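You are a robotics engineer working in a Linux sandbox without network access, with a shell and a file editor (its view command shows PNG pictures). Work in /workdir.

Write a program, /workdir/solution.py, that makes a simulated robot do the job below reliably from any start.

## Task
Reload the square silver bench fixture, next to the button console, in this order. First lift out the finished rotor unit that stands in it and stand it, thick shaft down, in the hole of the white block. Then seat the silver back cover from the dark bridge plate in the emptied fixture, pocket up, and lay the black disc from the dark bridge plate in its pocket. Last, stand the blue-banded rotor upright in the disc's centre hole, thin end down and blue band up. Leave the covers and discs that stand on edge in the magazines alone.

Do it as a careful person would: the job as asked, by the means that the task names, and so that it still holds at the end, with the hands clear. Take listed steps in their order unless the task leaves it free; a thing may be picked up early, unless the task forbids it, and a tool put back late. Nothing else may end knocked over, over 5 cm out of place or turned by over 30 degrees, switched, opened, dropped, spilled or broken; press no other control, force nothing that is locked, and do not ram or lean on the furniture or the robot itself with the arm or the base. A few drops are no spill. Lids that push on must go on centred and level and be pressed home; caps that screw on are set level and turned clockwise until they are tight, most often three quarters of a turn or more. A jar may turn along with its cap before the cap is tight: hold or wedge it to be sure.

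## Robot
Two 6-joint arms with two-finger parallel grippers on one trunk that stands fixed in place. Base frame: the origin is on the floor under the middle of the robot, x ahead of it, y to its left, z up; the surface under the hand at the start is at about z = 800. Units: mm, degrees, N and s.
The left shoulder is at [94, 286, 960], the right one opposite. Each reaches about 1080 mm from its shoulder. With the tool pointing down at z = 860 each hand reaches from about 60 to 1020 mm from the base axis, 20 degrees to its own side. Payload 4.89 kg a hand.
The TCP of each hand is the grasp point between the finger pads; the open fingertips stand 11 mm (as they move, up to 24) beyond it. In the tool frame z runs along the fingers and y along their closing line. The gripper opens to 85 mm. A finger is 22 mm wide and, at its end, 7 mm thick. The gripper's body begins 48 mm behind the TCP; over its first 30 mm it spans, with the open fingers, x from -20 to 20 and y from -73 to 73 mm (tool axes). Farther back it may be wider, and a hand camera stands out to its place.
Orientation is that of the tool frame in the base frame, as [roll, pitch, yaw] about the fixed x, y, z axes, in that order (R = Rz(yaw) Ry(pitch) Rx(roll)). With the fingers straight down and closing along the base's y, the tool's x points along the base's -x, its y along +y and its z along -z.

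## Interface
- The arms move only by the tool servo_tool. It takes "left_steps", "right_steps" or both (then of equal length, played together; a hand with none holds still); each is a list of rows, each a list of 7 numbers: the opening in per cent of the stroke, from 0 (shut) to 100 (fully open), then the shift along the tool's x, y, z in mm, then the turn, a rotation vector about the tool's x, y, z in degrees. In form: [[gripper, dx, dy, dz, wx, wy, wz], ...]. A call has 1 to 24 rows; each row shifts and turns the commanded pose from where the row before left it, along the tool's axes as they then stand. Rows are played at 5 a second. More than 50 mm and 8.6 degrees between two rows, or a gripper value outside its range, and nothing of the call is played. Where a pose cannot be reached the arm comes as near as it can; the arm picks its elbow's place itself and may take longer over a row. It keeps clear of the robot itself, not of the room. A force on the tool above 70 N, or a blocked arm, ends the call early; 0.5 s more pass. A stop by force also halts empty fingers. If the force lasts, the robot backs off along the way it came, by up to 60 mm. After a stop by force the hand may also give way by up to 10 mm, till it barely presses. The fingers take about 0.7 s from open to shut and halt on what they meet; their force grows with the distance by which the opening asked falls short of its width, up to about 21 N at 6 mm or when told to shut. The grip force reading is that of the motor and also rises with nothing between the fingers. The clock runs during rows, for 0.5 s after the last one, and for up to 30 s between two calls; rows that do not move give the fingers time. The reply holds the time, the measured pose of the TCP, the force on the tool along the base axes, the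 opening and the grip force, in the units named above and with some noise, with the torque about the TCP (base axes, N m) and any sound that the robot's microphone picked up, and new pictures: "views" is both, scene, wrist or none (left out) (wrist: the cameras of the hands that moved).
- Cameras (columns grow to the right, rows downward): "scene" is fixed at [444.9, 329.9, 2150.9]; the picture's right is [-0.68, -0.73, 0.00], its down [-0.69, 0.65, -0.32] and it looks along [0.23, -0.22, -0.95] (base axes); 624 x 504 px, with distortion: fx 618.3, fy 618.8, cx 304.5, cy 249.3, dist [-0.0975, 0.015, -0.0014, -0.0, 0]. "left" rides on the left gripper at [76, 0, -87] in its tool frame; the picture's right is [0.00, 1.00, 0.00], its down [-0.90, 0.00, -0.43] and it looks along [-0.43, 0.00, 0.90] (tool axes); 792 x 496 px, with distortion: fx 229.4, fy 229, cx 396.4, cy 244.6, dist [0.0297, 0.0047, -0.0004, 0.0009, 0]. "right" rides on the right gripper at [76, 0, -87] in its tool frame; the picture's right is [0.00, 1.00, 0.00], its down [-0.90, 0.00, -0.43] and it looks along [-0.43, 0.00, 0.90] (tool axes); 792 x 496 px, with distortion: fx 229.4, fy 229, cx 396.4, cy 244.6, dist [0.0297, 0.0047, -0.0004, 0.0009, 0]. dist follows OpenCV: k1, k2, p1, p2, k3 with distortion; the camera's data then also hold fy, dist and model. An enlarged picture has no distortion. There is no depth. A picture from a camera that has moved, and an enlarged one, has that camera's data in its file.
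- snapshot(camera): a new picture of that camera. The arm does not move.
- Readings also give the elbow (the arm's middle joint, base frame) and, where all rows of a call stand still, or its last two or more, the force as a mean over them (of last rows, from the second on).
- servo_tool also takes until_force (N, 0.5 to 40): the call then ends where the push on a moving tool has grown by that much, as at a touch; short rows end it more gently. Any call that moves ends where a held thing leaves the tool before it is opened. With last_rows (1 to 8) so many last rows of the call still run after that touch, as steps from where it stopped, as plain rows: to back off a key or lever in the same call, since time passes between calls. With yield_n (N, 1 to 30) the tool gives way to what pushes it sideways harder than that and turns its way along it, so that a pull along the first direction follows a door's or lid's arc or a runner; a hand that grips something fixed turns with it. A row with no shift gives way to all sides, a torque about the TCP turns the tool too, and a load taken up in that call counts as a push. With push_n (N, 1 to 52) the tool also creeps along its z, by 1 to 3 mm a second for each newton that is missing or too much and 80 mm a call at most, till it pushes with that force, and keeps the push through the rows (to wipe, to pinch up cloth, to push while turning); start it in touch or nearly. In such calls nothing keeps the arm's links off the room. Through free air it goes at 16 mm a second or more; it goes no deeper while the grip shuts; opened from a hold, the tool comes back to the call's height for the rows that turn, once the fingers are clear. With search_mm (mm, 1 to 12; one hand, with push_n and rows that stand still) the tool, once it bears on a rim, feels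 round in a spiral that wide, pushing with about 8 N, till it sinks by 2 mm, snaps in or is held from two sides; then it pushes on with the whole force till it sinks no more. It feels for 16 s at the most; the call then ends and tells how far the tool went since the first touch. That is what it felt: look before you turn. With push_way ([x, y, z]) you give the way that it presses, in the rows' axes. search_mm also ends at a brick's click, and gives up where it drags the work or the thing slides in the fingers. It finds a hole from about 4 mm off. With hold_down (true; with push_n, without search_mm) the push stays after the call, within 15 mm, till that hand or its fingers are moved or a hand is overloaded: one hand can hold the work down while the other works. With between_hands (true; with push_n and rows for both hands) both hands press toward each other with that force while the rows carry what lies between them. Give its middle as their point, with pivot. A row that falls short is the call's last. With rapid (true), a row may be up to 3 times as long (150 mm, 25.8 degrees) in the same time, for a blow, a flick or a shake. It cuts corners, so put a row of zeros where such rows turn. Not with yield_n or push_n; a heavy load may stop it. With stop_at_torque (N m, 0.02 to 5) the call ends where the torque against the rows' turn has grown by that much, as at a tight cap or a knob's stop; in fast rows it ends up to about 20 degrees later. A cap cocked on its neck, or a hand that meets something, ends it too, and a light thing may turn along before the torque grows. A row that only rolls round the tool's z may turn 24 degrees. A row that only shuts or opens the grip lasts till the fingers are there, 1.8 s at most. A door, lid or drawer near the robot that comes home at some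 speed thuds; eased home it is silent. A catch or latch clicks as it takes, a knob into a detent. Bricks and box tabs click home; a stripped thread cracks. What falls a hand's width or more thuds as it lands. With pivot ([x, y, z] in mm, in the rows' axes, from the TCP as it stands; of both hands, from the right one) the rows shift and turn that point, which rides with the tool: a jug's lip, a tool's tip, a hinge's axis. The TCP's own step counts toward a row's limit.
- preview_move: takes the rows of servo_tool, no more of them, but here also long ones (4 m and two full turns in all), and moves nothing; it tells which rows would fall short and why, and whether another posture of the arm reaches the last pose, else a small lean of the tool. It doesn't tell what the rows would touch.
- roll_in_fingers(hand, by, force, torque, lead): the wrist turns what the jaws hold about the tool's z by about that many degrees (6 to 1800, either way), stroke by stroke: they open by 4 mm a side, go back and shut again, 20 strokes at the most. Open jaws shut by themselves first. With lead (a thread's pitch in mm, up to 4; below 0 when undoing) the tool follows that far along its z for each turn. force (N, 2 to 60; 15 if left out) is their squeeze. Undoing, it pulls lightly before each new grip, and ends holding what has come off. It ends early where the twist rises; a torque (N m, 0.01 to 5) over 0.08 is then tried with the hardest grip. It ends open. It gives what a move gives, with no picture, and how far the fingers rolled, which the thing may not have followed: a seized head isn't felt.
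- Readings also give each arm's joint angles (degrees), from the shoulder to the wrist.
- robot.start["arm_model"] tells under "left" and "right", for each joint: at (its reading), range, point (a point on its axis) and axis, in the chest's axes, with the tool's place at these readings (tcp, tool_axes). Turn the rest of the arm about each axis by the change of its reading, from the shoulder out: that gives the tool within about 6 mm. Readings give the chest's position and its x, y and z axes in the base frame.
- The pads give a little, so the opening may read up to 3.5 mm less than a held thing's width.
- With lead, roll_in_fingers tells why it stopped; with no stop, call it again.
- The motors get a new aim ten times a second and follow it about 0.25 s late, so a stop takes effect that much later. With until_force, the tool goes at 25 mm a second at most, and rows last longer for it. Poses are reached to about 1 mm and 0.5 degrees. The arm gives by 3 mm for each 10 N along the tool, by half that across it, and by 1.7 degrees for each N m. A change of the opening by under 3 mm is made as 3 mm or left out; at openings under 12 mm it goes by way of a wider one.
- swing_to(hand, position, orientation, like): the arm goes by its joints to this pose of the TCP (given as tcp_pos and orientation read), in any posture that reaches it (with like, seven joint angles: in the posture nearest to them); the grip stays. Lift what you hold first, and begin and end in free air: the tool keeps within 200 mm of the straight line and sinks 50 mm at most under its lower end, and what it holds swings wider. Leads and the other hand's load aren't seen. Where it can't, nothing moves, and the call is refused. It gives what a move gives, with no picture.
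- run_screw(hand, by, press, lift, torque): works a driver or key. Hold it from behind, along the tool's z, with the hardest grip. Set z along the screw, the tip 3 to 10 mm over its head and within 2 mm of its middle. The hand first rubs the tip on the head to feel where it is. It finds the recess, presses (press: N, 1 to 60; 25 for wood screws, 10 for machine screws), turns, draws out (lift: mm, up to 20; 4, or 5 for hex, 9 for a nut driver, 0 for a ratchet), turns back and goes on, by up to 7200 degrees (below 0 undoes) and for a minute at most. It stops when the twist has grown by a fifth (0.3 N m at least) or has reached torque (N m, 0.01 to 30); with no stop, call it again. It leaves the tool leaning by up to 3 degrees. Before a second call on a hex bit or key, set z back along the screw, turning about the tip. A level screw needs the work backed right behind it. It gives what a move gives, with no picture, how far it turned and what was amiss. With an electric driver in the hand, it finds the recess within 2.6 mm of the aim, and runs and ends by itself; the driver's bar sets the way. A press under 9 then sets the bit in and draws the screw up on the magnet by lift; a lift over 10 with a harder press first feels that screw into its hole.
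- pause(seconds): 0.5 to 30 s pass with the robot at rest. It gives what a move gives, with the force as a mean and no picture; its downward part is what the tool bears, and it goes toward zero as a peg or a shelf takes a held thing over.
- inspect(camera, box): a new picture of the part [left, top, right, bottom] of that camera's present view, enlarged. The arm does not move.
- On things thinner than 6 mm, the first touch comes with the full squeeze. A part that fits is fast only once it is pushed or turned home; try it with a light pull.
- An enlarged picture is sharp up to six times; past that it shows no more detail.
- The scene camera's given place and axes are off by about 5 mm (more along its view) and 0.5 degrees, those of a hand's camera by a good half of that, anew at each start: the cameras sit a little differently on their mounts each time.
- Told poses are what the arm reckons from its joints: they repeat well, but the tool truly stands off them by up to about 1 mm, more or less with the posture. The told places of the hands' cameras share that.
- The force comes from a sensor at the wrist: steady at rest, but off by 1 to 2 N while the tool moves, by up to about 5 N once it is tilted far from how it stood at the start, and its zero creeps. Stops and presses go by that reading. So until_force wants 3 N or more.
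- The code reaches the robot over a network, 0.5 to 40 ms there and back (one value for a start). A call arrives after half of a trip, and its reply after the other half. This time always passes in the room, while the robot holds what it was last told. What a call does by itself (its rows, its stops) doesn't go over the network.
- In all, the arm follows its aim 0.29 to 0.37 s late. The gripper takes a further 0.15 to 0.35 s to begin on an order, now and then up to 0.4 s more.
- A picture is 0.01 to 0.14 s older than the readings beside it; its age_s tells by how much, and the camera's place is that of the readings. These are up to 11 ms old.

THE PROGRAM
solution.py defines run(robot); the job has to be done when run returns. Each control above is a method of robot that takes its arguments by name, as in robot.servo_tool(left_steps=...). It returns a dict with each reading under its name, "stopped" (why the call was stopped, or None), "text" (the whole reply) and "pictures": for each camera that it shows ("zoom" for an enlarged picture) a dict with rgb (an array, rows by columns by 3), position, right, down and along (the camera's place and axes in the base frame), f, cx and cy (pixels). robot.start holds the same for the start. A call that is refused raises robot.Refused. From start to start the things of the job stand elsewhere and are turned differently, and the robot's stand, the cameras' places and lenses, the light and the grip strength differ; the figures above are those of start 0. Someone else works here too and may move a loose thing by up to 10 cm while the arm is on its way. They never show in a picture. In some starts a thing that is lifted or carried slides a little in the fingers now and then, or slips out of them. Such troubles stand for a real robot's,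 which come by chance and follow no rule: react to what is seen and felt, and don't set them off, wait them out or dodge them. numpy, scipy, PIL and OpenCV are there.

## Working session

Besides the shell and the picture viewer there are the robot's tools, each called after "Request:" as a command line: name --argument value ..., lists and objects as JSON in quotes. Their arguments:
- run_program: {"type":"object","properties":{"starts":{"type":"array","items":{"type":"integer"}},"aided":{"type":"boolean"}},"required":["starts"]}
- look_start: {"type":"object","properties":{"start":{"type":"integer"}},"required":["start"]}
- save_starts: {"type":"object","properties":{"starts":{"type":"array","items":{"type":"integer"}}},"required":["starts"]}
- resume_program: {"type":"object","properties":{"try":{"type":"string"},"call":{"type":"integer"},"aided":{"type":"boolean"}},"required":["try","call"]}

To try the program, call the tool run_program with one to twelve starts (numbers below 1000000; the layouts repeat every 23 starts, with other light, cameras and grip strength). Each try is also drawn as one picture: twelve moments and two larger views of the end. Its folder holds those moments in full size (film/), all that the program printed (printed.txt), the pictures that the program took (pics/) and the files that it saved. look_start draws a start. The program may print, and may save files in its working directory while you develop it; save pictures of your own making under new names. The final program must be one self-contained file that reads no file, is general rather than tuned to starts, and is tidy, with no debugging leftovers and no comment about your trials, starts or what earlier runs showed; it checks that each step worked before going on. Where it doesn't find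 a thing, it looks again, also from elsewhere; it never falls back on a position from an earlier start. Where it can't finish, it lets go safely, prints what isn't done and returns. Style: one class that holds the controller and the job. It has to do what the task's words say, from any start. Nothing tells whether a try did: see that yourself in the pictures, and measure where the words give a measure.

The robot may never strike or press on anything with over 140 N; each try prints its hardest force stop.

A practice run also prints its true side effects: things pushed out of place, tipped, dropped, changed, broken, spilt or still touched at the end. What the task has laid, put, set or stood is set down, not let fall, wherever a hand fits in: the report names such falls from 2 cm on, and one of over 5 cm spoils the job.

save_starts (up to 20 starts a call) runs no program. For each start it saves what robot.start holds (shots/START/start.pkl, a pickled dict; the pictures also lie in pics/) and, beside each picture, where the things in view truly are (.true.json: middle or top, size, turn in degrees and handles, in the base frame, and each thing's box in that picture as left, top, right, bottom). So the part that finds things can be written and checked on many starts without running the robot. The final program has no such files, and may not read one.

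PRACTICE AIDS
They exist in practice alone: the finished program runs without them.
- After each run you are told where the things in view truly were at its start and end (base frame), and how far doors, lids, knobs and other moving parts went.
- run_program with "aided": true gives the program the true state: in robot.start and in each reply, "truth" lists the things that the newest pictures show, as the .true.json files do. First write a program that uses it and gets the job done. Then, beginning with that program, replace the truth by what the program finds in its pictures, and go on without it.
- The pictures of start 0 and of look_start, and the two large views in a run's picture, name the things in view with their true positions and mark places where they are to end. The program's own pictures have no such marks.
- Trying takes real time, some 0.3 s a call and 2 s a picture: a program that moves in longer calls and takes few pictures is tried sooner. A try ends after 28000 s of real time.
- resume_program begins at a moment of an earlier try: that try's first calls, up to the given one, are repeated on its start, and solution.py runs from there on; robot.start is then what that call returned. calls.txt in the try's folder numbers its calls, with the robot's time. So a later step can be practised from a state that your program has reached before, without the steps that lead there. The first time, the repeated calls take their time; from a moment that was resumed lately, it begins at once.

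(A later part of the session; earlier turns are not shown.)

```bash
cd /workdir && ls && cat mk.sh && sed -n 1,330p src.py
```

```text
__pycache__
dev
mk.sh
pics
runs
shots
solution.py
src.py
start0
tab.py
#!/bin/sh
cat /workdir/src.py /workdir/dev/hooks.py $@ > /workdir/solution.py && python3 -m py_compile /workdir/solution.py
"""Reload the bench fixture: unit into the white block, then cover, disc and rotor into the fixture.

Things are located by fitting models of their edges to enlarged pictures: roughly from the scene
camera, then exactly from a hand's camera. What a hand holds is measured again before it is set in,
and a step counts only once the thing is seen in its seat.

Poses are 4 x 4 frames in mm. A thing's frame has its origin at the end that finishes lowest, and z
along its axis.
"""
import itertools

import cv2
import numpy as np
from numpy.linalg import inv, norm
from scipy.ndimage import map_coordinates
from scipy.spatial import cKDTree
from scipy.spatial.transform import Rotation

UP = np.array([0., 0., 1.])
FINGERS_DOWN = np.diag([-1., 1., -1., 1.])
SIDE = {'left': 1, 'right': -1}
BENCH, PLATE = 800., 806.


def frame(point=(0, 0, 0), yaw=0., pitch=0., roll=0.):
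    pose = np.eye(4)
    pose[:3, :3] = Rotation.from_euler('ZYX', [yaw, pitch, roll], degrees=True).as_matrix()
    pose[:3, 3] = point
    return pose


def tool(point, heading=0., tilt=0., lean=0.):
    """A tool pose whose fingers are tilted from straight down toward the heading."""
    return frame(point, heading, -tilt, lean) @ FINGERS_DOWN


def tool_angles(pose):
    return Rotation.from_matrix((pose @ FINGERS_DOWN)[:3, :3]).as_euler('ZYX', degrees=True) * [1, -1, 1]


def apply(pose, points):
    return np.asarray(points, float) @ pose[:3, :3].T + pose[:3, 3]


def shifted(pose, shift):
    pose = pose.copy()
    pose[:3, 3] += shift
    return pose


def backed(pose, distance):
    return shifted(pose, -distance * pose[:3, 2])


def turned(pose, point, degrees):
    """The pose after a turn about a point, given as a rotation vector."""
    turn = np.eye(4)
    turn[:3, :3] = Rotation.from_rotvec(degrees, degrees=True).as_matrix()
    return shifted(turn @ shifted(pose, -point), point)


def direction(vector):
    return np.degrees(np.arctan2(vector[1], vector[0]))


def slant(pose):
    return np.degrees(np.arccos(np.clip(pose[2, 2], -1, 1)))


def wrapped(degrees):
    return (degrees + 180) % 360 - 180


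def grid(step, *spans):
    """Shifts about zero that fill the (low, high) spans."""
    axes = [step * np.arange(np.ceil(low / step), np.floor(high / step) + 1) for low, high in spans]
    return np.stack(np.meshgrid(*axes), -1).reshape(-1, 3)


def fingertip(gap):
    """How far the fingertips stand beyond the TCP."""
    return min(23., np.sqrt(57.1 ** 2 - (gap / 2 - 4.9) ** 2) - 33)


# An edge is a list of samples: point, tangent, and whether its left side is known to be the brighter.
def line(start, end, sign=0, step=2.5):
    span = np.subtract(end, start)
    count = max(1, round(norm(span) / step))
    tangent = span / norm(span) * (sign or 1)
    return np.array([[*(start + span * (i + .5) / count), *tangent, abs(sign)] for i in range(count)])


def ring(radius, z, sign=0, x=0, y=0):
    angles = np.linspace(0, 2 * np.pi, int(12 + 1.8 * radius), endpoint=False)
    way = sign or 1
    return np.array([[x + radius * c, y + radius * s, z, -way * s, way * c, 0, abs(sign)]
                     for c, s in zip(np.cos(angles), np.sin(angles))])


def fourfold(*edges):
    edge = np.vstack(edges)
    turns = [frame(yaw=yaw) for yaw in (0, 90, 180, 270)]
    return np.vstack([np.c_[apply(turn, edge[:, :3]), apply(turn, edge[:, 3:6]), edge[:, 6]] for turn in turns])


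def octagon(foot, top, a=39.5, b=26.5):
    rims = [line((a, -b, z), (a, b, z)) for z in (foot, top)] + [line((a, b, z), (b, a, z)) for z in (foot, top)]
    return fourfold(*rims, line((a, b, foot), (a, b, top)), line((b, a, foot), (b, a, top)))


def bearing(z):
    return np.vstack([ring(6.8, z, -1), ring(9.1, z, 1), ring(11.9, z, -1)])


def pads(gap):
    """The edges of both finger pads in the tool frame."""
    end, root, edges = fingertip(gap) - 2.2, fingertip(gap) - 36.35, []
    for side in (-1, 1):
        face, inner, outer = (side * (gap / 2 + depth) for depth in (.3, 1.7, 7.05))
        edges += [line((11.4, inner, end - 1), (11.4, inner, root), side, 1.5),
                  line((11.4, outer, root), (11.4, outer, end - 6), side, 1.5),
                  line((-10.6, face, end - 3), (-10.6, face, root), 0, 1.5)]
        edges += [line((x, inner, z), (x, outer, z), 0, .6) for x, z in ((11.4, end), (11.4, root), (7.25, root))]
    return np.vstack(edges)


def solid(foot, top, radius=1e4, half=(1e4, 1e4), middle=(0, 0), bore=-1):
    """What an upright cylinder and an upright box have in common."""
    return *middle, *half, radius, bore, foot, top


def hand_solids(gap):
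    end = fingertip(gap)
    return ([solid(end - 38, end, half=(11.5, 7.3), middle=(0, side * (gap / 2 + 7))) for side in (-1, 1)]
            + [solid(-100, end - 36, half=(19, 22), middle=(0, side * (gap / 2 + 23))) for side in (-1, 1)]
            + [solid(-200, -48, half=(20, 45)), solid(-200, -80, 38)])


def hand_spheres(gap):
    """Spheres (x, y, z, radius) that cover the hand and its camera; the first 16 are on the fingers."""
    end, y = fingertip(gap), gap / 2
    fingers = [(11, y, end, 0), (11, y + 7, end, 0), (11, y + 13, end - 5, 0), (11, y + 13, end - 25, 0)]
    links = [(10, y + 24, end - 50, 8), (10, y / 2 + 43, -60, 8), (10, 62, -80, 10)]
    spheres = [(i * a, j * b, z, r) for a, b, z, r in fingers + links for i in (-1, 1) for j in (-1, 1)]
    spheres += [(x, j * 14, z, 4) for x, z in ((75, -117), (102, -105), (92, -84), (64, -95)) for j in (-1, 1)]
    spheres += [(0, 0, -68, 20), (-44, 0, -95, 18), (-44, 0, -112, 18)] + [(0, 0, z, 40) for z in (-125, -160, -200)]
    return np.array(spheres, float)


# The unit's cap spins freely, so 'unit' is the round part alone and 'capped' has the cap's corners too.
UNIT_SOLIDS = [solid(0, 56, 9.4), solid(56, 62, 11), solid(62.2, 123.8, 19.6), solid(128.5, 131.5, 37.3)]
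UNIT_EDGES = [ring(9.3, 0), ring(11, 56), ring(19.7, 62), ring(19.8, 93), ring(19.5, 124), ring(37.4, 128.5),
              bearing(152)]
UNIT_BARRELS = [(9.5, 1, 56), (19.8, 63, 123)]
SOLIDS = {
    'block': [solid(0, 67.1, half=(55, 55), bore=13.4)],
    'fixture': [solid(0, 19.8, half=(56, 56), bore=14)]
               + [solid(20, 27.4, half=(4.8, 20), middle=(x, 0)) for x in (-48, 48)]
               + [solid(20, 27.4, half=(20, 4.8), middle=(0, y)) for y in (-48, 48)],
    'cover': [solid(0, 12.8, 46.5, (39.4, 39.4), bore=6.8), solid(12.8, 21, 46.5, (39.4, 39.4), bore=32),
              solid(21, 23.2, 37.2, bore=32)],
    'disc': [solid(.5, 8.8, 29.7, bore=7.6)],
    'rotor': [solid(0, 2, 4.5), solid(1.8, 24, 6), solid(24, 30, 8.4), solid(30, 36, 12), solid(36.2, 97.8, 19.6),
              solid(98, 104, 10.9), solid(104, 159.7, 9.4)],
    'unit': UNIT_SOLIDS + [solid(131.5, 152, 47)],
    'capped': UNIT_SOLIDS + [solid(131.5, 152, 46.5, (39.4, 39.4))],
    'pads': [],
}
EDGES = {name: np.vstack(edges) for name, edges in {
    'block': [ring(13.4, 67.1, -1),
              fourfold(line((55.3, -55.3, 67.7), (55.3, 55.3, 67.7), 1, 4), line((55.3, -55.3, 0), (55.3, 55.3, 0), 0, 4),
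                       line((55.3, 55.3, 0), (55.3, 55.3, 68), 0, 4))],
    'fixture': [ring(14.8, 19.8),
                fourfold(line((56.1, -56, 19.8), (56.1, 56, 19.8)), line((56, -56, .5), (56, 56, .5)),
                         line((43.2, -18, 27.3), (43.2, 18, 27.3)), line((52.9, -18, 27.8), (52.9, 18, 27.8)),
                         ring(2, 20.3, -1, 48, 48), ring(1.5, 27.6, -1, 48, 0))],
    'cover': [octagon(0, 21), ring(37.3, 24), ring(32, 23.1), bearing(12.8), ring(13.9, 12.8)],
    'disc': [ring(29.8, 8.6, -1), ring(30, .5, -1), ring(9.1, 8.9, 1), ring(7.7, 8.9, -1)],
    'rotor': [ring(radius, z) for radius, z in (
        (4.5, 0), (6.1, 1.8), (8.4, 24), (12, 30), (19.3, 36), (19.7, 38.3), (19.8, 67), (19.6, 98), (10.9, 104.2),
        (9.5, 108.4), (9.5, 118.4), (9.4, 159.7))],
    'unit': UNIT_EDGES,
    'capped': UNIT_EDGES + [octagon(131.5, 152.5)],
}.items()}
BARRELS = {'rotor': [(6, 1.5, 24), (19.8, 37, 97), (9.5, 104, 159)], 'disc': [(30, .6, 8.4)],
           'unit': UNIT_BARRELS, 'capped': UNIT_BARRELS}
BLUE_BAND = (0, 0, 113)
SIZE = {'block': (78, 68), 'fixture': (79, 28), 'cover': (48, 24), 'disc': (30, 9), 'rotor': (20, 160),
        'unit': (48, 160)}
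LEAST_MATCH = {'block': .5, 'fixture': .35, 'cover': .4, 'disc': .45, 'rotor': .27, 'unit': .3, 'pads': .4}
SHAFTS = ('unit', 'rotor')
LYING = {'unit': (77, 27), 'rotor': (90, 20)}   # slant, and height of the middle over the surface

# The station in the fixture's frame: console, stop button, rack and tray, and the indexing machine.
FURNITURE = [solid(0, 52, half=(66, 162), middle=(0, -258)), solid(0, 70, half=(24, 24), middle=(10, -380)),
             solid(0, 32, half=(85, 210), middle=(5, -660)), solid(0, 500, half=(320, 330), middle=(800, 650)),
             solid(0, 500, half=(320, 300), middle=(640, 720))]
PLATE_EDGE, CLEAR_STRIP = 250, 160
WORK_AREA = (-200, 560), (-560, 400)

# Each step: what takes the thing; its foot's height in that; the depth of the way in; from how far over
# the seat it may be let go; the push that ends the way in; its width; and the opening to take it with.
STEPS = {
    'unit': dict(base='block', seat=6, depth=62, slack=14, push=10, width=39.5, opening=64),
    'cover': dict(base='fixture', seat=20, depth=8, slack=5, push=6, width=80, opening=85),
    'disc': dict(base='cover', seat=13, depth=11, slack=15, push=4, width=60, opening=76),
    'rotor': dict(base='disc', seat=-15, depth=26, slack=8, push=12, width=39.5, opening=58),
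}


class FixtureReloader:
    """A RuntimeError ends one attempt at a step; a LookupError ends the job."""

    def __init__(self, robot):
        self.robot = robot
        self.reading = robot.start
        self.lens = robot.start['pictures']
        self.shoulder = {hand: np.add(robot.start['chest position'], robot.start['arm_model'][hand]['point'][0])
                         for hand in SIDE}
        self.mount = {}
        for camera, view in self.lens.items():
            pose = np.vstack([np.c_[view['right'], view['down'], view['along'], view['position']], [0, 0, 0, 1]])
            self.mount[camera] = inv(self.tcp(camera)) @ pose if camera in SIDE else pose
        self.opening = {hand: 85. for hand in SIDE}
        self.at = {}        # where the things that no hand holds were last seen
        self.held = None    # hand, name, and the thing's pose in the tool frame
        self.pictures = {}  # those taken since the last move

    # The job

    def run(self):
        left = list(STEPS)
        try:
            self.get_ready()
            while left:
                self.bring(left[0])
                left.pop(0)
            left = ['unit']
            self.bring('unit')
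            print('Done: the unit stands in the block; cover, disc and rotor are in the fixture.')
        except (LookupError, RuntimeError, self.robot.Refused) as trouble:
            print(f'Not done ({trouble}): ' + ', '.join(f'{name} into {STEPS[name]["base"]}' for name in left))
        self.finish()

    def get_ready(self):
        for hand in SIDE:
            self.park(hand)
            self.calibrate(hand)
        self.find('unit')
        self.at['fixture'] = frame([*self.at['unit'][:2, 3], BENCH])
        self.survey('fixture')
        for name in ('block', 'rotor', 'cover', 'disc'):
            self.find(name)

    def bring(self, name):
        """Works on one step until the thing is seen in its seat."""
        base = STEPS[name]['base']
        troubled = False
        for _ in range(12):
            try:
                if troubled:
                    self.set_aside()
                    self.review(name)
                elif name not in self.at or not self.seated(name):
                    self.survey(base)
                hand = self.survey(name)
                if self.in_base(name):
                    self.look(hand, base)
                    if self.seated(name):
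                        return
                elif troubled:
                    self.survey(base)
                if base in STEPS and not self.seated(base):
                    self.bring(base)
                troubled = False
                self.move(name)
            except (RuntimeError, self.robot.Refused) as trouble:
                print(f'{name}: {trouble}; trying again')
                troubled = True
        raise LookupError(f'the {name} would not go in')

    def move(self, name):
        """Takes the thing to its seat or, where no grip allows that, to where it can be taken anew."""
        plan = self.plan(name, self.at[name], self.seats(name), True)
        if plan:
            self.pick(name, *plan[1:])
            self.insert()
            return
        rests = self.rests(name)
        plan = self.plan(name, self.at[name], rests, False)
        if not plan:
            raise RuntimeError('no hand can take it')
        self.pick(name, *plan[1:])
        self.lay_down(rests)

    def review(self, name):
        """Looks again for the loose things that may have been moved, other than the one in work."""
        for other in ('block', 'rotor', 'cover', 'disc'):
            if other != name and not self.seated(other):
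                self.find(other)

    def finish(self):
        for action in (self.set_aside, self.put_down_here, lambda: self.park('left'), lambda: self.park('right')):
            try:
                action()
            except (LookupError, RuntimeError, self.robot.Refused) as trouble:
                print(f'While clearing the hands: {trouble}')

    def seat(self, name):
        base = self.at[STEPS[name]['base']]
        return frame(base[:3, 3] + STEPS[name]['seat'] * UP, direction(base[:, 0]))

    def in_base(self, name):
        return name in STEPS and norm(self.at[name][:2, 3] - self.seat(name)[:2, 3]) < 25

    def seated(self, name):
        if not self.in_base(name):
            return False
        error = self.at[name][:3, 3] - self.seat(name)[:3, 3]
        aside, high, tilt = {'unit': (8, 6, 7), 'cover': (4.5, 3, 3), 'disc': (5, 3.5, 5), 'rotor': (5, 6, 6)}[name]
        return norm(error[:2]) < aside and abs(error[2]) < high and slant(self.at[name]) < tilt

    # Taking and setting down

    def pick(self, name, hand, grip):
        step = STEPS[name]
        standoff = self.standoff(name, self.at[name])
        expected = self.at[name] @ grip
        self.opening[hand] = step['opening']
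        self.travel(hand, backed(expected, standoff))
```

```bash
cd /workdir && sed -n 330,700p src.py
```

```text
        self.travel(hand, backed(expected, standoff))
        if not self.look(hand, name, exact=True):
            raise RuntimeError('it has been moved')
        pose = self.at[name] @ grip
        self.settle(hand, backed(pose, standoff))
        if not self.follow(hand, pose, 5, until_force=8):
            self.settle(hand, pose)
        elif norm(self.tcp(hand)[:3, 3] - pose[:3, 3]) > 8:
            self.follow(hand, backed(pose, standoff), 10)
            raise RuntimeError('the fingers met something')
        self.fingers(hand, 0)
        self.held = hand, name, inv(self.tcp(hand)) @ self.at.pop(name)
        planned = self.middle(name, self.held_pose())
        if (abs(self.gap(hand) - step['width']) > 5 or not self.check_hold()
                or norm(self.middle(name, self.held_pose()) - planned) > 10):
            self.release()
            raise RuntimeError('the grip missed')
        pose = self.tcp(hand)
        for rise in range(20, 130, 10):
            lifted = self.within_reach(hand, shifted(pose, rise * UP))
            if self.room(hand, lifted, self.obstacles(), self.gap(hand), self.held) > 22:
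                break
        self.go(hand, lifted, 8)

    def insert(self):
        hand, name, _ = self.held
        step = STEPS[name]
        base, high, low = step['base'], step['depth'] + 35, step['depth'] + 7
        if name == 'unit':
            self.leave_console()
        for nudge in (0, 0, 1.5, -1.5, 0, 3, -3):
            self.travel(hand, self.tool_for(self.landing(self.seats(name), True), high))
            if not self.check_hold():
                raise RuntimeError('it cannot be made out in the hand')
            if not self.look(hand, base) and base == 'block':
                self.leave_console(always=True)
                self.find(base)
                continue
            goal = self.landing(self.seats(name), True)
            self.travel(hand, self.tool_for(goal, high))
            self.follow(hand, self.tool_for(goal, low), 5, until_force=8)
            if self.check_hold() and self.line_up(goal, low, nudge):
                self.check_hold()
                if self.held_pose()[2, 3] - self.seat(name)[2, 3] < step['slack']:
                    self.release()
                    return
            self.go(hand, shifted(self.tcp(hand), (goal[2, 3] + high - self.held_pose()[2, 3]) * UP), 8)
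        raise RuntimeError('it does not go in')

    def line_up(self, goal, low, nudge):
        """Centres the held thing just over its seat and lowers it until it bears; False if the seat is off."""
        hand, name, _ = self.held
        step = STEPS[name]
        before = self.seat(name)
        if not self.look(hand, step['base'], exact=True) and step['base'] == 'block':
            return False
        ahead = frame(yaw=tool_angles(self.tcp(hand))[0])[:3, 0]
        goal = shifted(self.seat(name) @ inv(before) @ goal, nudge * ahead)
        over = self.tool_for(goal, low)
        if norm(self.held_pose()[:3, 3] - goal[:3, 3] - low * UP) > 8:
            return False
        self.settle(hand, over)
        if not self.follow(hand, self.tool_for(goal, step['slack'] + 2), 3, until_force=step['push']):
            self.follow(hand, self.tool_for(goal, -7), 1.5, until_force=step['push'])
        return True

    def leave_console(self, always=False):
        """Carries the held thing out in front of the fixture, so that its way leads over no button."""
        hand, name, _ = self.held
        here = self.held_pose()[:3, 3]
        if always or apply(inv(self.station()), here)[0] < 100:
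            front = apply(self.station(), (200, 0, 0))
            self.travel(hand, shifted(self.tcp(hand), (front - here) * [1, 1, 0]))

    def lay_down(self, rests):
        hand = self.held[0]
        self.travel(hand, self.tool_for(self.landing(rests, False), 40))
        self.check_hold()
        goal = self.landing(rests, False)
        self.travel(hand, self.tool_for(goal, 30))
        if not self.follow(hand, self.tool_for(goal, 12), 4, until_force=6):
            self.follow(hand, self.tool_for(goal, -15), 1.5, until_force=6)
        self.release()

    def set_aside(self):
        if self.held:
            self.lay_down(self.rests(self.held[1]))

    def put_down_here(self):
        if self.held:
            hand = self.held[0]
            self.follow(hand, shifted(self.tcp(hand), (BENCH - self.tcp(hand)[2, 3]) * UP), 3, until_force=8)
            self.release()

    def release(self):
        hand, name, _ = self.held
        self.at[name], self.held = self.held_pose(), None
        self.fingers(hand, STEPS[name]['opening'])
        self.follow(hand, self.within_reach(hand, backed(self.tcp(hand), self.standoff(name, self.at[name]))), 10)

    def held_pose(self):
        return self.tcp(self.held[0]) @ self.held[2]

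    def tool_for(self, goal, height):
        """The tool pose that has the held thing so high over the goal."""
        return shifted(goal @ inv(self.held[2]), height * UP)

    @staticmethod
    def standoff(name, pose):
        return 90 if name in SHAFTS and slant(pose) < 45 else 55

    # Planning

    def seats(self, name):
        return [(0, self.seat(name) @ frame(yaw=yaw)) for yaw in range(0, 360, 90 if name == 'cover' else 15)]

    def rests(self, name):
        """Free places on the bench from which the thing can be taken to its seat, with their costs."""
        tilt, height = LYING.get(name, (0, SIZE[name][1] / 2))
        obstacles, rests = self.obstacles([name]), []
        for y, yaw in itertools.product((20, 100, 180), range(0, 360, 45)):
            pose = self.station() @ frame((CLEAR_STRIP, y, height), yaw, tilt) @ frame((0, 0, -SIZE[name][1] / 2))
            spheres = self.spheres(name, pose)
            if self.distance(spheres, obstacles) > 15:
                plan = self.plan(name, pose, self.seats(name), True, 1)
                rests.append((plan[0] if plan else 200, pose))
        return rests

    def grips(self, name, pose, seating):
        """Yields a cost and a tool pose in the thing's frame for each way to hold it."""
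        if name in SHAFTS:
            best_angle, best_height, angles = (65, 83, (65, 70)) if name == 'unit' else (55, 74, (45, 55, 65))
            heights, flips = (best_height,), (0,)
            if not seating:
                best_angle, angles, flips = 90, range(min(angles) + 10, 142, 8), (0, 180)
                heights = (best_height, best_height - 12, best_height + 10) + ((50,) if name == 'rotor' else ())
            down = direction(-pose[2, :2])
            leans = range(-180, 180, 15) if slant(pose) < 45 else (0, -12, 12, -24, 24, -36, 36)
            for angle, height, lean, flip, back in itertools.product(angles, heights, leans, flips, (9, 15)):
                cost = abs(angle - best_angle) / 2 + abs(height - best_height) + back - 9 + flip / 30
                grip = frame(yaw=down + lean) @ tool((0, 0, height), 0, angle) @ frame((0, 0, -back), flip)
                yield cost + (abs(lean) / 2 if slant(pose) >= 45 else 0), grip
            return
        low, lead, turn = (10, 11, 90) if name == 'cover' else (1.8, 8, 15)
        reach = fingertip(STEPS[name]['width'] - 1)
        for tilt, yaw in itertools.product(range(0, 57, 4), range(0, 360, turn)):
            c, s = np.cos(np.radians(tilt)), np.sin(np.radians(tilt))
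            point = lead * c * min(1, tilt / 40) - reach * s, 0, low + reach * c + 11 * s
            yield tilt / 2, frame(yaw=yaw) @ tool(point, 0, tilt)

    def plan(self, name, pose, goals, seating, enough=40):
        """The cost, hand and grip that best take the thing from its pose to one of the goals, or None."""
        step = STEPS[name]
        inside = norm(pose[:2, 3] - self.seat(name)[:2, 3]) < 25
        obstacles = self.obstacles([name] + (self.bases(name) if inside else []))
        standoff = self.standoff(name, pose)
        plans, landings = [], {}
        for cost, grip in sorted(self.grips(name, pose, seating), key=lambda option: option[0]):
            if plans and (len(plans) >= enough or cost > min(plan[0] for plan in plans)):
                break
            taking, hold = pose @ grip, self.aligned(name, inv(grip))
            for hand in SIDE:
                way = [backed(taking, standoff * part) for part in (0, .5, 1)] + [shifted(taking, 20 * UP)]
                strain = self.strain(hand, way, obstacles, step['opening'])
                if strain is None or self.room(hand, taking, obstacles, step['width']) < 0:
                    continue
                key = hand, (hold.round(2) + 0.).tobytes()
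                if key not in landings:
                    landings[key] = self.best_goal((hand, name, hold), goals, seating)
                if landings[key]:
                    plans.append((cost + strain + landings[key][0], hand, grip))
        return min(plans, key=lambda plan: plan[0], default=None)

    def best_goal(self, held, goals, seating, heading=None):
        hand, name, hold = held
        step = STEPS[name]
        obstacles = self.obstacles([name] + (self.bases(name) if seating else []))
        options = []
        for cost, goal in goals:
            pose = goal @ inv(hold)
            way = [pose, shifted(pose, (step['depth'] * seating + 40) * UP), backed(pose, self.standoff(name, goal))]
            strain = self.strain(hand, way, obstacles, step['opening'], seating)
            if strain is not None:
                swing = 0 if heading is None else abs(wrapped(tool_angles(pose)[0] - heading)) / 8
                options.append((cost + strain + swing, goal))
        return min(options, key=lambda option: option[0], default=None)

    def landing(self, goals, seating):
        best = self.best_goal(self.held, goals, seating, tool_angles(self.tcp(self.held[0]))[0])
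        if not best:
            raise RuntimeError('the arm cannot set it down as it is held')
        return best[1]

    def strain(self, hand, way, obstacles, gap, floor=True):
        """A cost for how tight and awkward these tool poses are; None if one cannot be had."""
        room = 1e3
        for pose in way:
            room = min(room, self.room(hand, pose, obstacles, gap, finger_floor=floor))
            if room < 3:
                return None
        stretched = any(self.arm(hand, pose, 28) is None for pose in way)
        twist = abs(wrapped(tool_angles(way[0])[0] - direction(way[0][:3, 3] - self.shoulder[hand])))
        return 1.5 * max(0, 25 - room) + 6 * stretched + twist / 15

    @staticmethod
    def bases(name):
        names = []
        while name in STEPS:
            name = STEPS[name]['base']
            names.append(name)
        return names

    @staticmethod
    def aligned(name, hold):
        """Spins a thing about its axis, as far as its shape allows, to have its y along the closing line."""
        spin = direction(hold[1, :2]) - 90
        if name in SHAFTS and (hold[2, :2] @ frame(yaw=spin)[:2, 0]) < 0:
            spin += 180
        return hold @ frame(yaw=90 * round(spin / 90) if name == 'cover' else spin)

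    # Keeping clear

    def station(self):
        """The fixture's frame or, before it is found, the middle of the bench ahead of the robot."""
        return self.at.get('fixture', frame((600, 100, BENCH)))

    def obstacles(self, skip=()):
        groups = [(SOLIDS[name], pose) for name, pose in self.at.items() if name not in skip]
        groups.append((FURNITURE, self.station()))
        return (np.array([part for parts, _ in groups for part in parts], float),
                np.array([inv(pose)[:3] for parts, pose in groups for _ in parts]))

    @staticmethod
    def distance(spheres, obstacles):
        parts, into = obstacles
        x, y, z = np.moveaxis(into[:, :, :3] @ spheres[:, :3].T + into[:, :, 3:], 1, 0)
        mx, my, hx, hy, radius, _, foot, top = parts.T[..., None]
        aside = np.maximum(np.maximum(abs(x - mx) - hx, abs(y - my) - hy), np.hypot(x, y) - radius)
        above = np.maximum(foot - z, z - top)
        outside = np.hypot(np.maximum(aside, 0), np.maximum(above, 0))
        return (outside + np.minimum(np.maximum(aside, above), 0) - spheres[:, 3]).min()

    @staticmethod
    def spheres(name, pose):
        """Points round the rims of a thing, as spheres of no size."""
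        angles = np.arange(12) * np.pi / 6
        points = [np.c_[radius * np.cos(angles), radius * np.sin(angles), np.full(12, z)]
                  for *_, radius, _, foot, top in SOLIDS[name] for z in (foot, top)]
        return np.c_[apply(pose, np.vstack(points)), np.zeros(12 * len(points))]

    def arm(self, hand, pose, least_bend=12):
        """Spheres round the wrist and forearm for a tool pose; None if it is out of the arm's easy range."""
        along, side = pose[:3, 2], SIDE[hand]
        wrist = pose[:3, 3] - 242 * along
        reach = wrist - self.shoulder[hand]
        if norm(reach[:2]) < 250:
            return None
        swing = np.arctan2(reach[1], reach[0]) + side * np.arcsin(134 / norm(reach[:2]))
        out, across = np.array([[np.cos(swing), np.sin(swing), 0], [-np.sin(swing), np.cos(swing), 0]])
        if abs(along @ across) > .93:
            return None
        link = np.cross(along, across) / np.sqrt(1 - (along @ across) ** 2)
        r, z = (reach - 100 * link) @ out, (reach - 100 * link)[2]
        bend = np.arccos(np.clip((r * r + z * z - 425 ** 2 - 392 ** 2) / (2 * 425 * 392), -1, 1))
        if not least_bend < np.degrees(bend) < 150 or np.cross(link, along) @ pose[:3, 1] < -.94:
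            return None
        lift = np.arctan2(r, z) - np.arctan2(392 * np.sin(bend), 425 + 392 * np.cos(bend))
        elbow = self.shoulder[hand] + 425 * (np.sin(lift) * out + np.cos(lift) * UP)
        second = wrist - 100 * link
        first = second + 127 * side * across
        middles = [wrist, wrist - 25 * along, second, second - 22 * link, (first + second) / 2, first,
                   first + 25 * side * across, .8 * first + .2 * elbow, .6 * first + .4 * elbow]
        return np.c_[middles, np.full(len(middles), 46)]

    def room(self, hand, pose, obstacles, gap, held=None, least_bend=12, finger_floor=True):
        """The clearance of arm, hand and load at a tool pose. The fingertips need only stay off the surface."""
        links = self.arm(hand, pose, least_bend)
        if links is None:
            return -1e3
        spheres = hand_spheres(gap)
        spheres[:, :3] = apply(pose, spheres[:, :3])
        spheres = np.vstack([spheres, links] + ([self.spheres(held[1], pose @ held[2])] if held else []))
        on_plate = spheres[:, 0] + spheres[:, 3] > self.station()[0, 3] + PLATE_EDGE
        height = spheres[:, 2] - spheres[:, 3] - np.where(on_plate, PLATE, BENCH)
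        if finger_floor and height[:16].min() < -1.5:
            return -1.
        return min(self.distance(spheres, obstacles), height[16:].min())

    def within_reach(self, hand, pose):
        """The pose, drawn toward the shoulder if the arm falls short of it."""
        inward = (self.shoulder[hand] - pose[:3, 3]) * [1, 1, 0]
        nearer = (shifted(pose, inward * distance / norm(inward)) for distance in range(0, 200, 5))
        return next((near for near in nearer if self.arm(hand, near, 9) is not None), pose)

    # Moving

    def tcp(self, hand):
        roll, pitch, yaw = self.reading[hand + '_orientation']
        return frame(self.reading[hand + '_tcp_pos'], yaw, pitch, roll)

    def gap(self, hand):
        return self.reading[hand + '_finger_gap']

    def servo(self, hand, rows, **options):
        """Plays the rows and tells whether they were stopped. Raises if the held thing is lost."""
        self.pictures = {}
        for first in range(0, len(rows), 24):
            self.reading = self.robot.servo_tool(**{hand + '_steps': rows[first:first + 24]}, **options)
            stopped = self.reading['stopped'] or ''
            if self.held and self.held[0] == hand and ('left the tool' in stopped or self.gap(hand) < 4):
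                self.reading = self.robot.pause(seconds=2)
                if self.gap(hand) < STEPS[self.held[1]]['width'] - 5:
                    self.release()
                    raise RuntimeError('it slipped out of the fingers')
            if stopped:
                return True
        return False

    def fingers(self, hand, opening):
        self.opening[hand] = opening
        for count in (1, 2):
            self.servo(hand, [[opening / .85, 0, 0, 0, 0, 0, 0]] * count)

    def between(self, hand, start, end, step, turn):
        """Poses from start to end, with the hand rolling the way that keeps its last joint in range."""
        angles = []
        for pose in (start, end):
            ahead = direction(pose[:3, 3] - self.shoulder[hand]) + 12 * SIDE[hand]
            heading, tilt, lean = tool_angles(pose)
            angles.append(np.array([ahead + wrapped(heading - ahead), tilt, lean]))
        shift, change = end[:3, 3] - start[:3, 3], angles[1] - angles[0]
        count = int(max(norm(shift) / step, np.hypot(abs(change[0]) + abs(change[2]), change[1]) / turn)) + 1
        return [tool(start[:3, 3] + shift * i / count, *(angles[0] + change * i / count)) for i in range(1, count + 1)]

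    def follow(self, hand, goal, step, **options):
        """Goes straight to a pose at so many mm a row, and tells whether something stopped it."""
        poses = [self.tcp(hand)] + self.between(hand, self.tcp(hand), goal, step, 6 if self.held else 8)
        moves = [inv(a) @ b for a, b in zip(poses, poses[1:])]
        rows = [[self.opening[hand] / .85, *move[:3, 3].tolist(),
                 *Rotation.from_matrix(move[:3, :3]).as_rotvec(degrees=True).tolist()] for move in moves]
        return self.servo(hand, rows, **options)

    def go(self, hand, goal, step):
        if self.follow(hand, goal, step):
            raise RuntimeError('the arm was stopped on its way')

    def settle(self, hand, goal):
        for _ in range(2):
            error = inv(self.tcp(hand)) @ goal
            if norm(error[:3, 3]) > .5 or Rotation.from_matrix(error[:3, :3]).magnitude() > .005:
                self.go(hand, goal, 8)

    def travel(self, hand, goal):
        """Goes to a pose clear of all that is known: straight if it can, else up, across and down."""
        held = self.held if self.held and self.held[0] == hand else None
        obstacles, start = self.obstacles(), self.tcp(hand)
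        gap = self.gap(hand) if held else max(self.gap(hand), self.opening[hand])

        def room(*poses):
            return min(self.room(hand, pose, obstacles, gap, held, 3, False) for pose in poses)

        def clear(a, b, least):
            return all(room(pose) > least - 1.5 for pose in self.between(hand, a, b, 20, 7))

        wanted = 28
        at_start, at_goal = min(wanted, room(start)), min(wanted, room(goal))
        way = [goal] if clear(start, goal, max(8, min(at_start, at_goal))) else None
        for height in max(start[2, 3], goal[2, 3]) + np.array([0, 25, 50, 80, 120, 170, 230]):
            if way:
                break
            a, b = (self.within_reach(hand, shifted(pose, (height - pose[2, 3]) * UP)) for pose in (start, goal))
```

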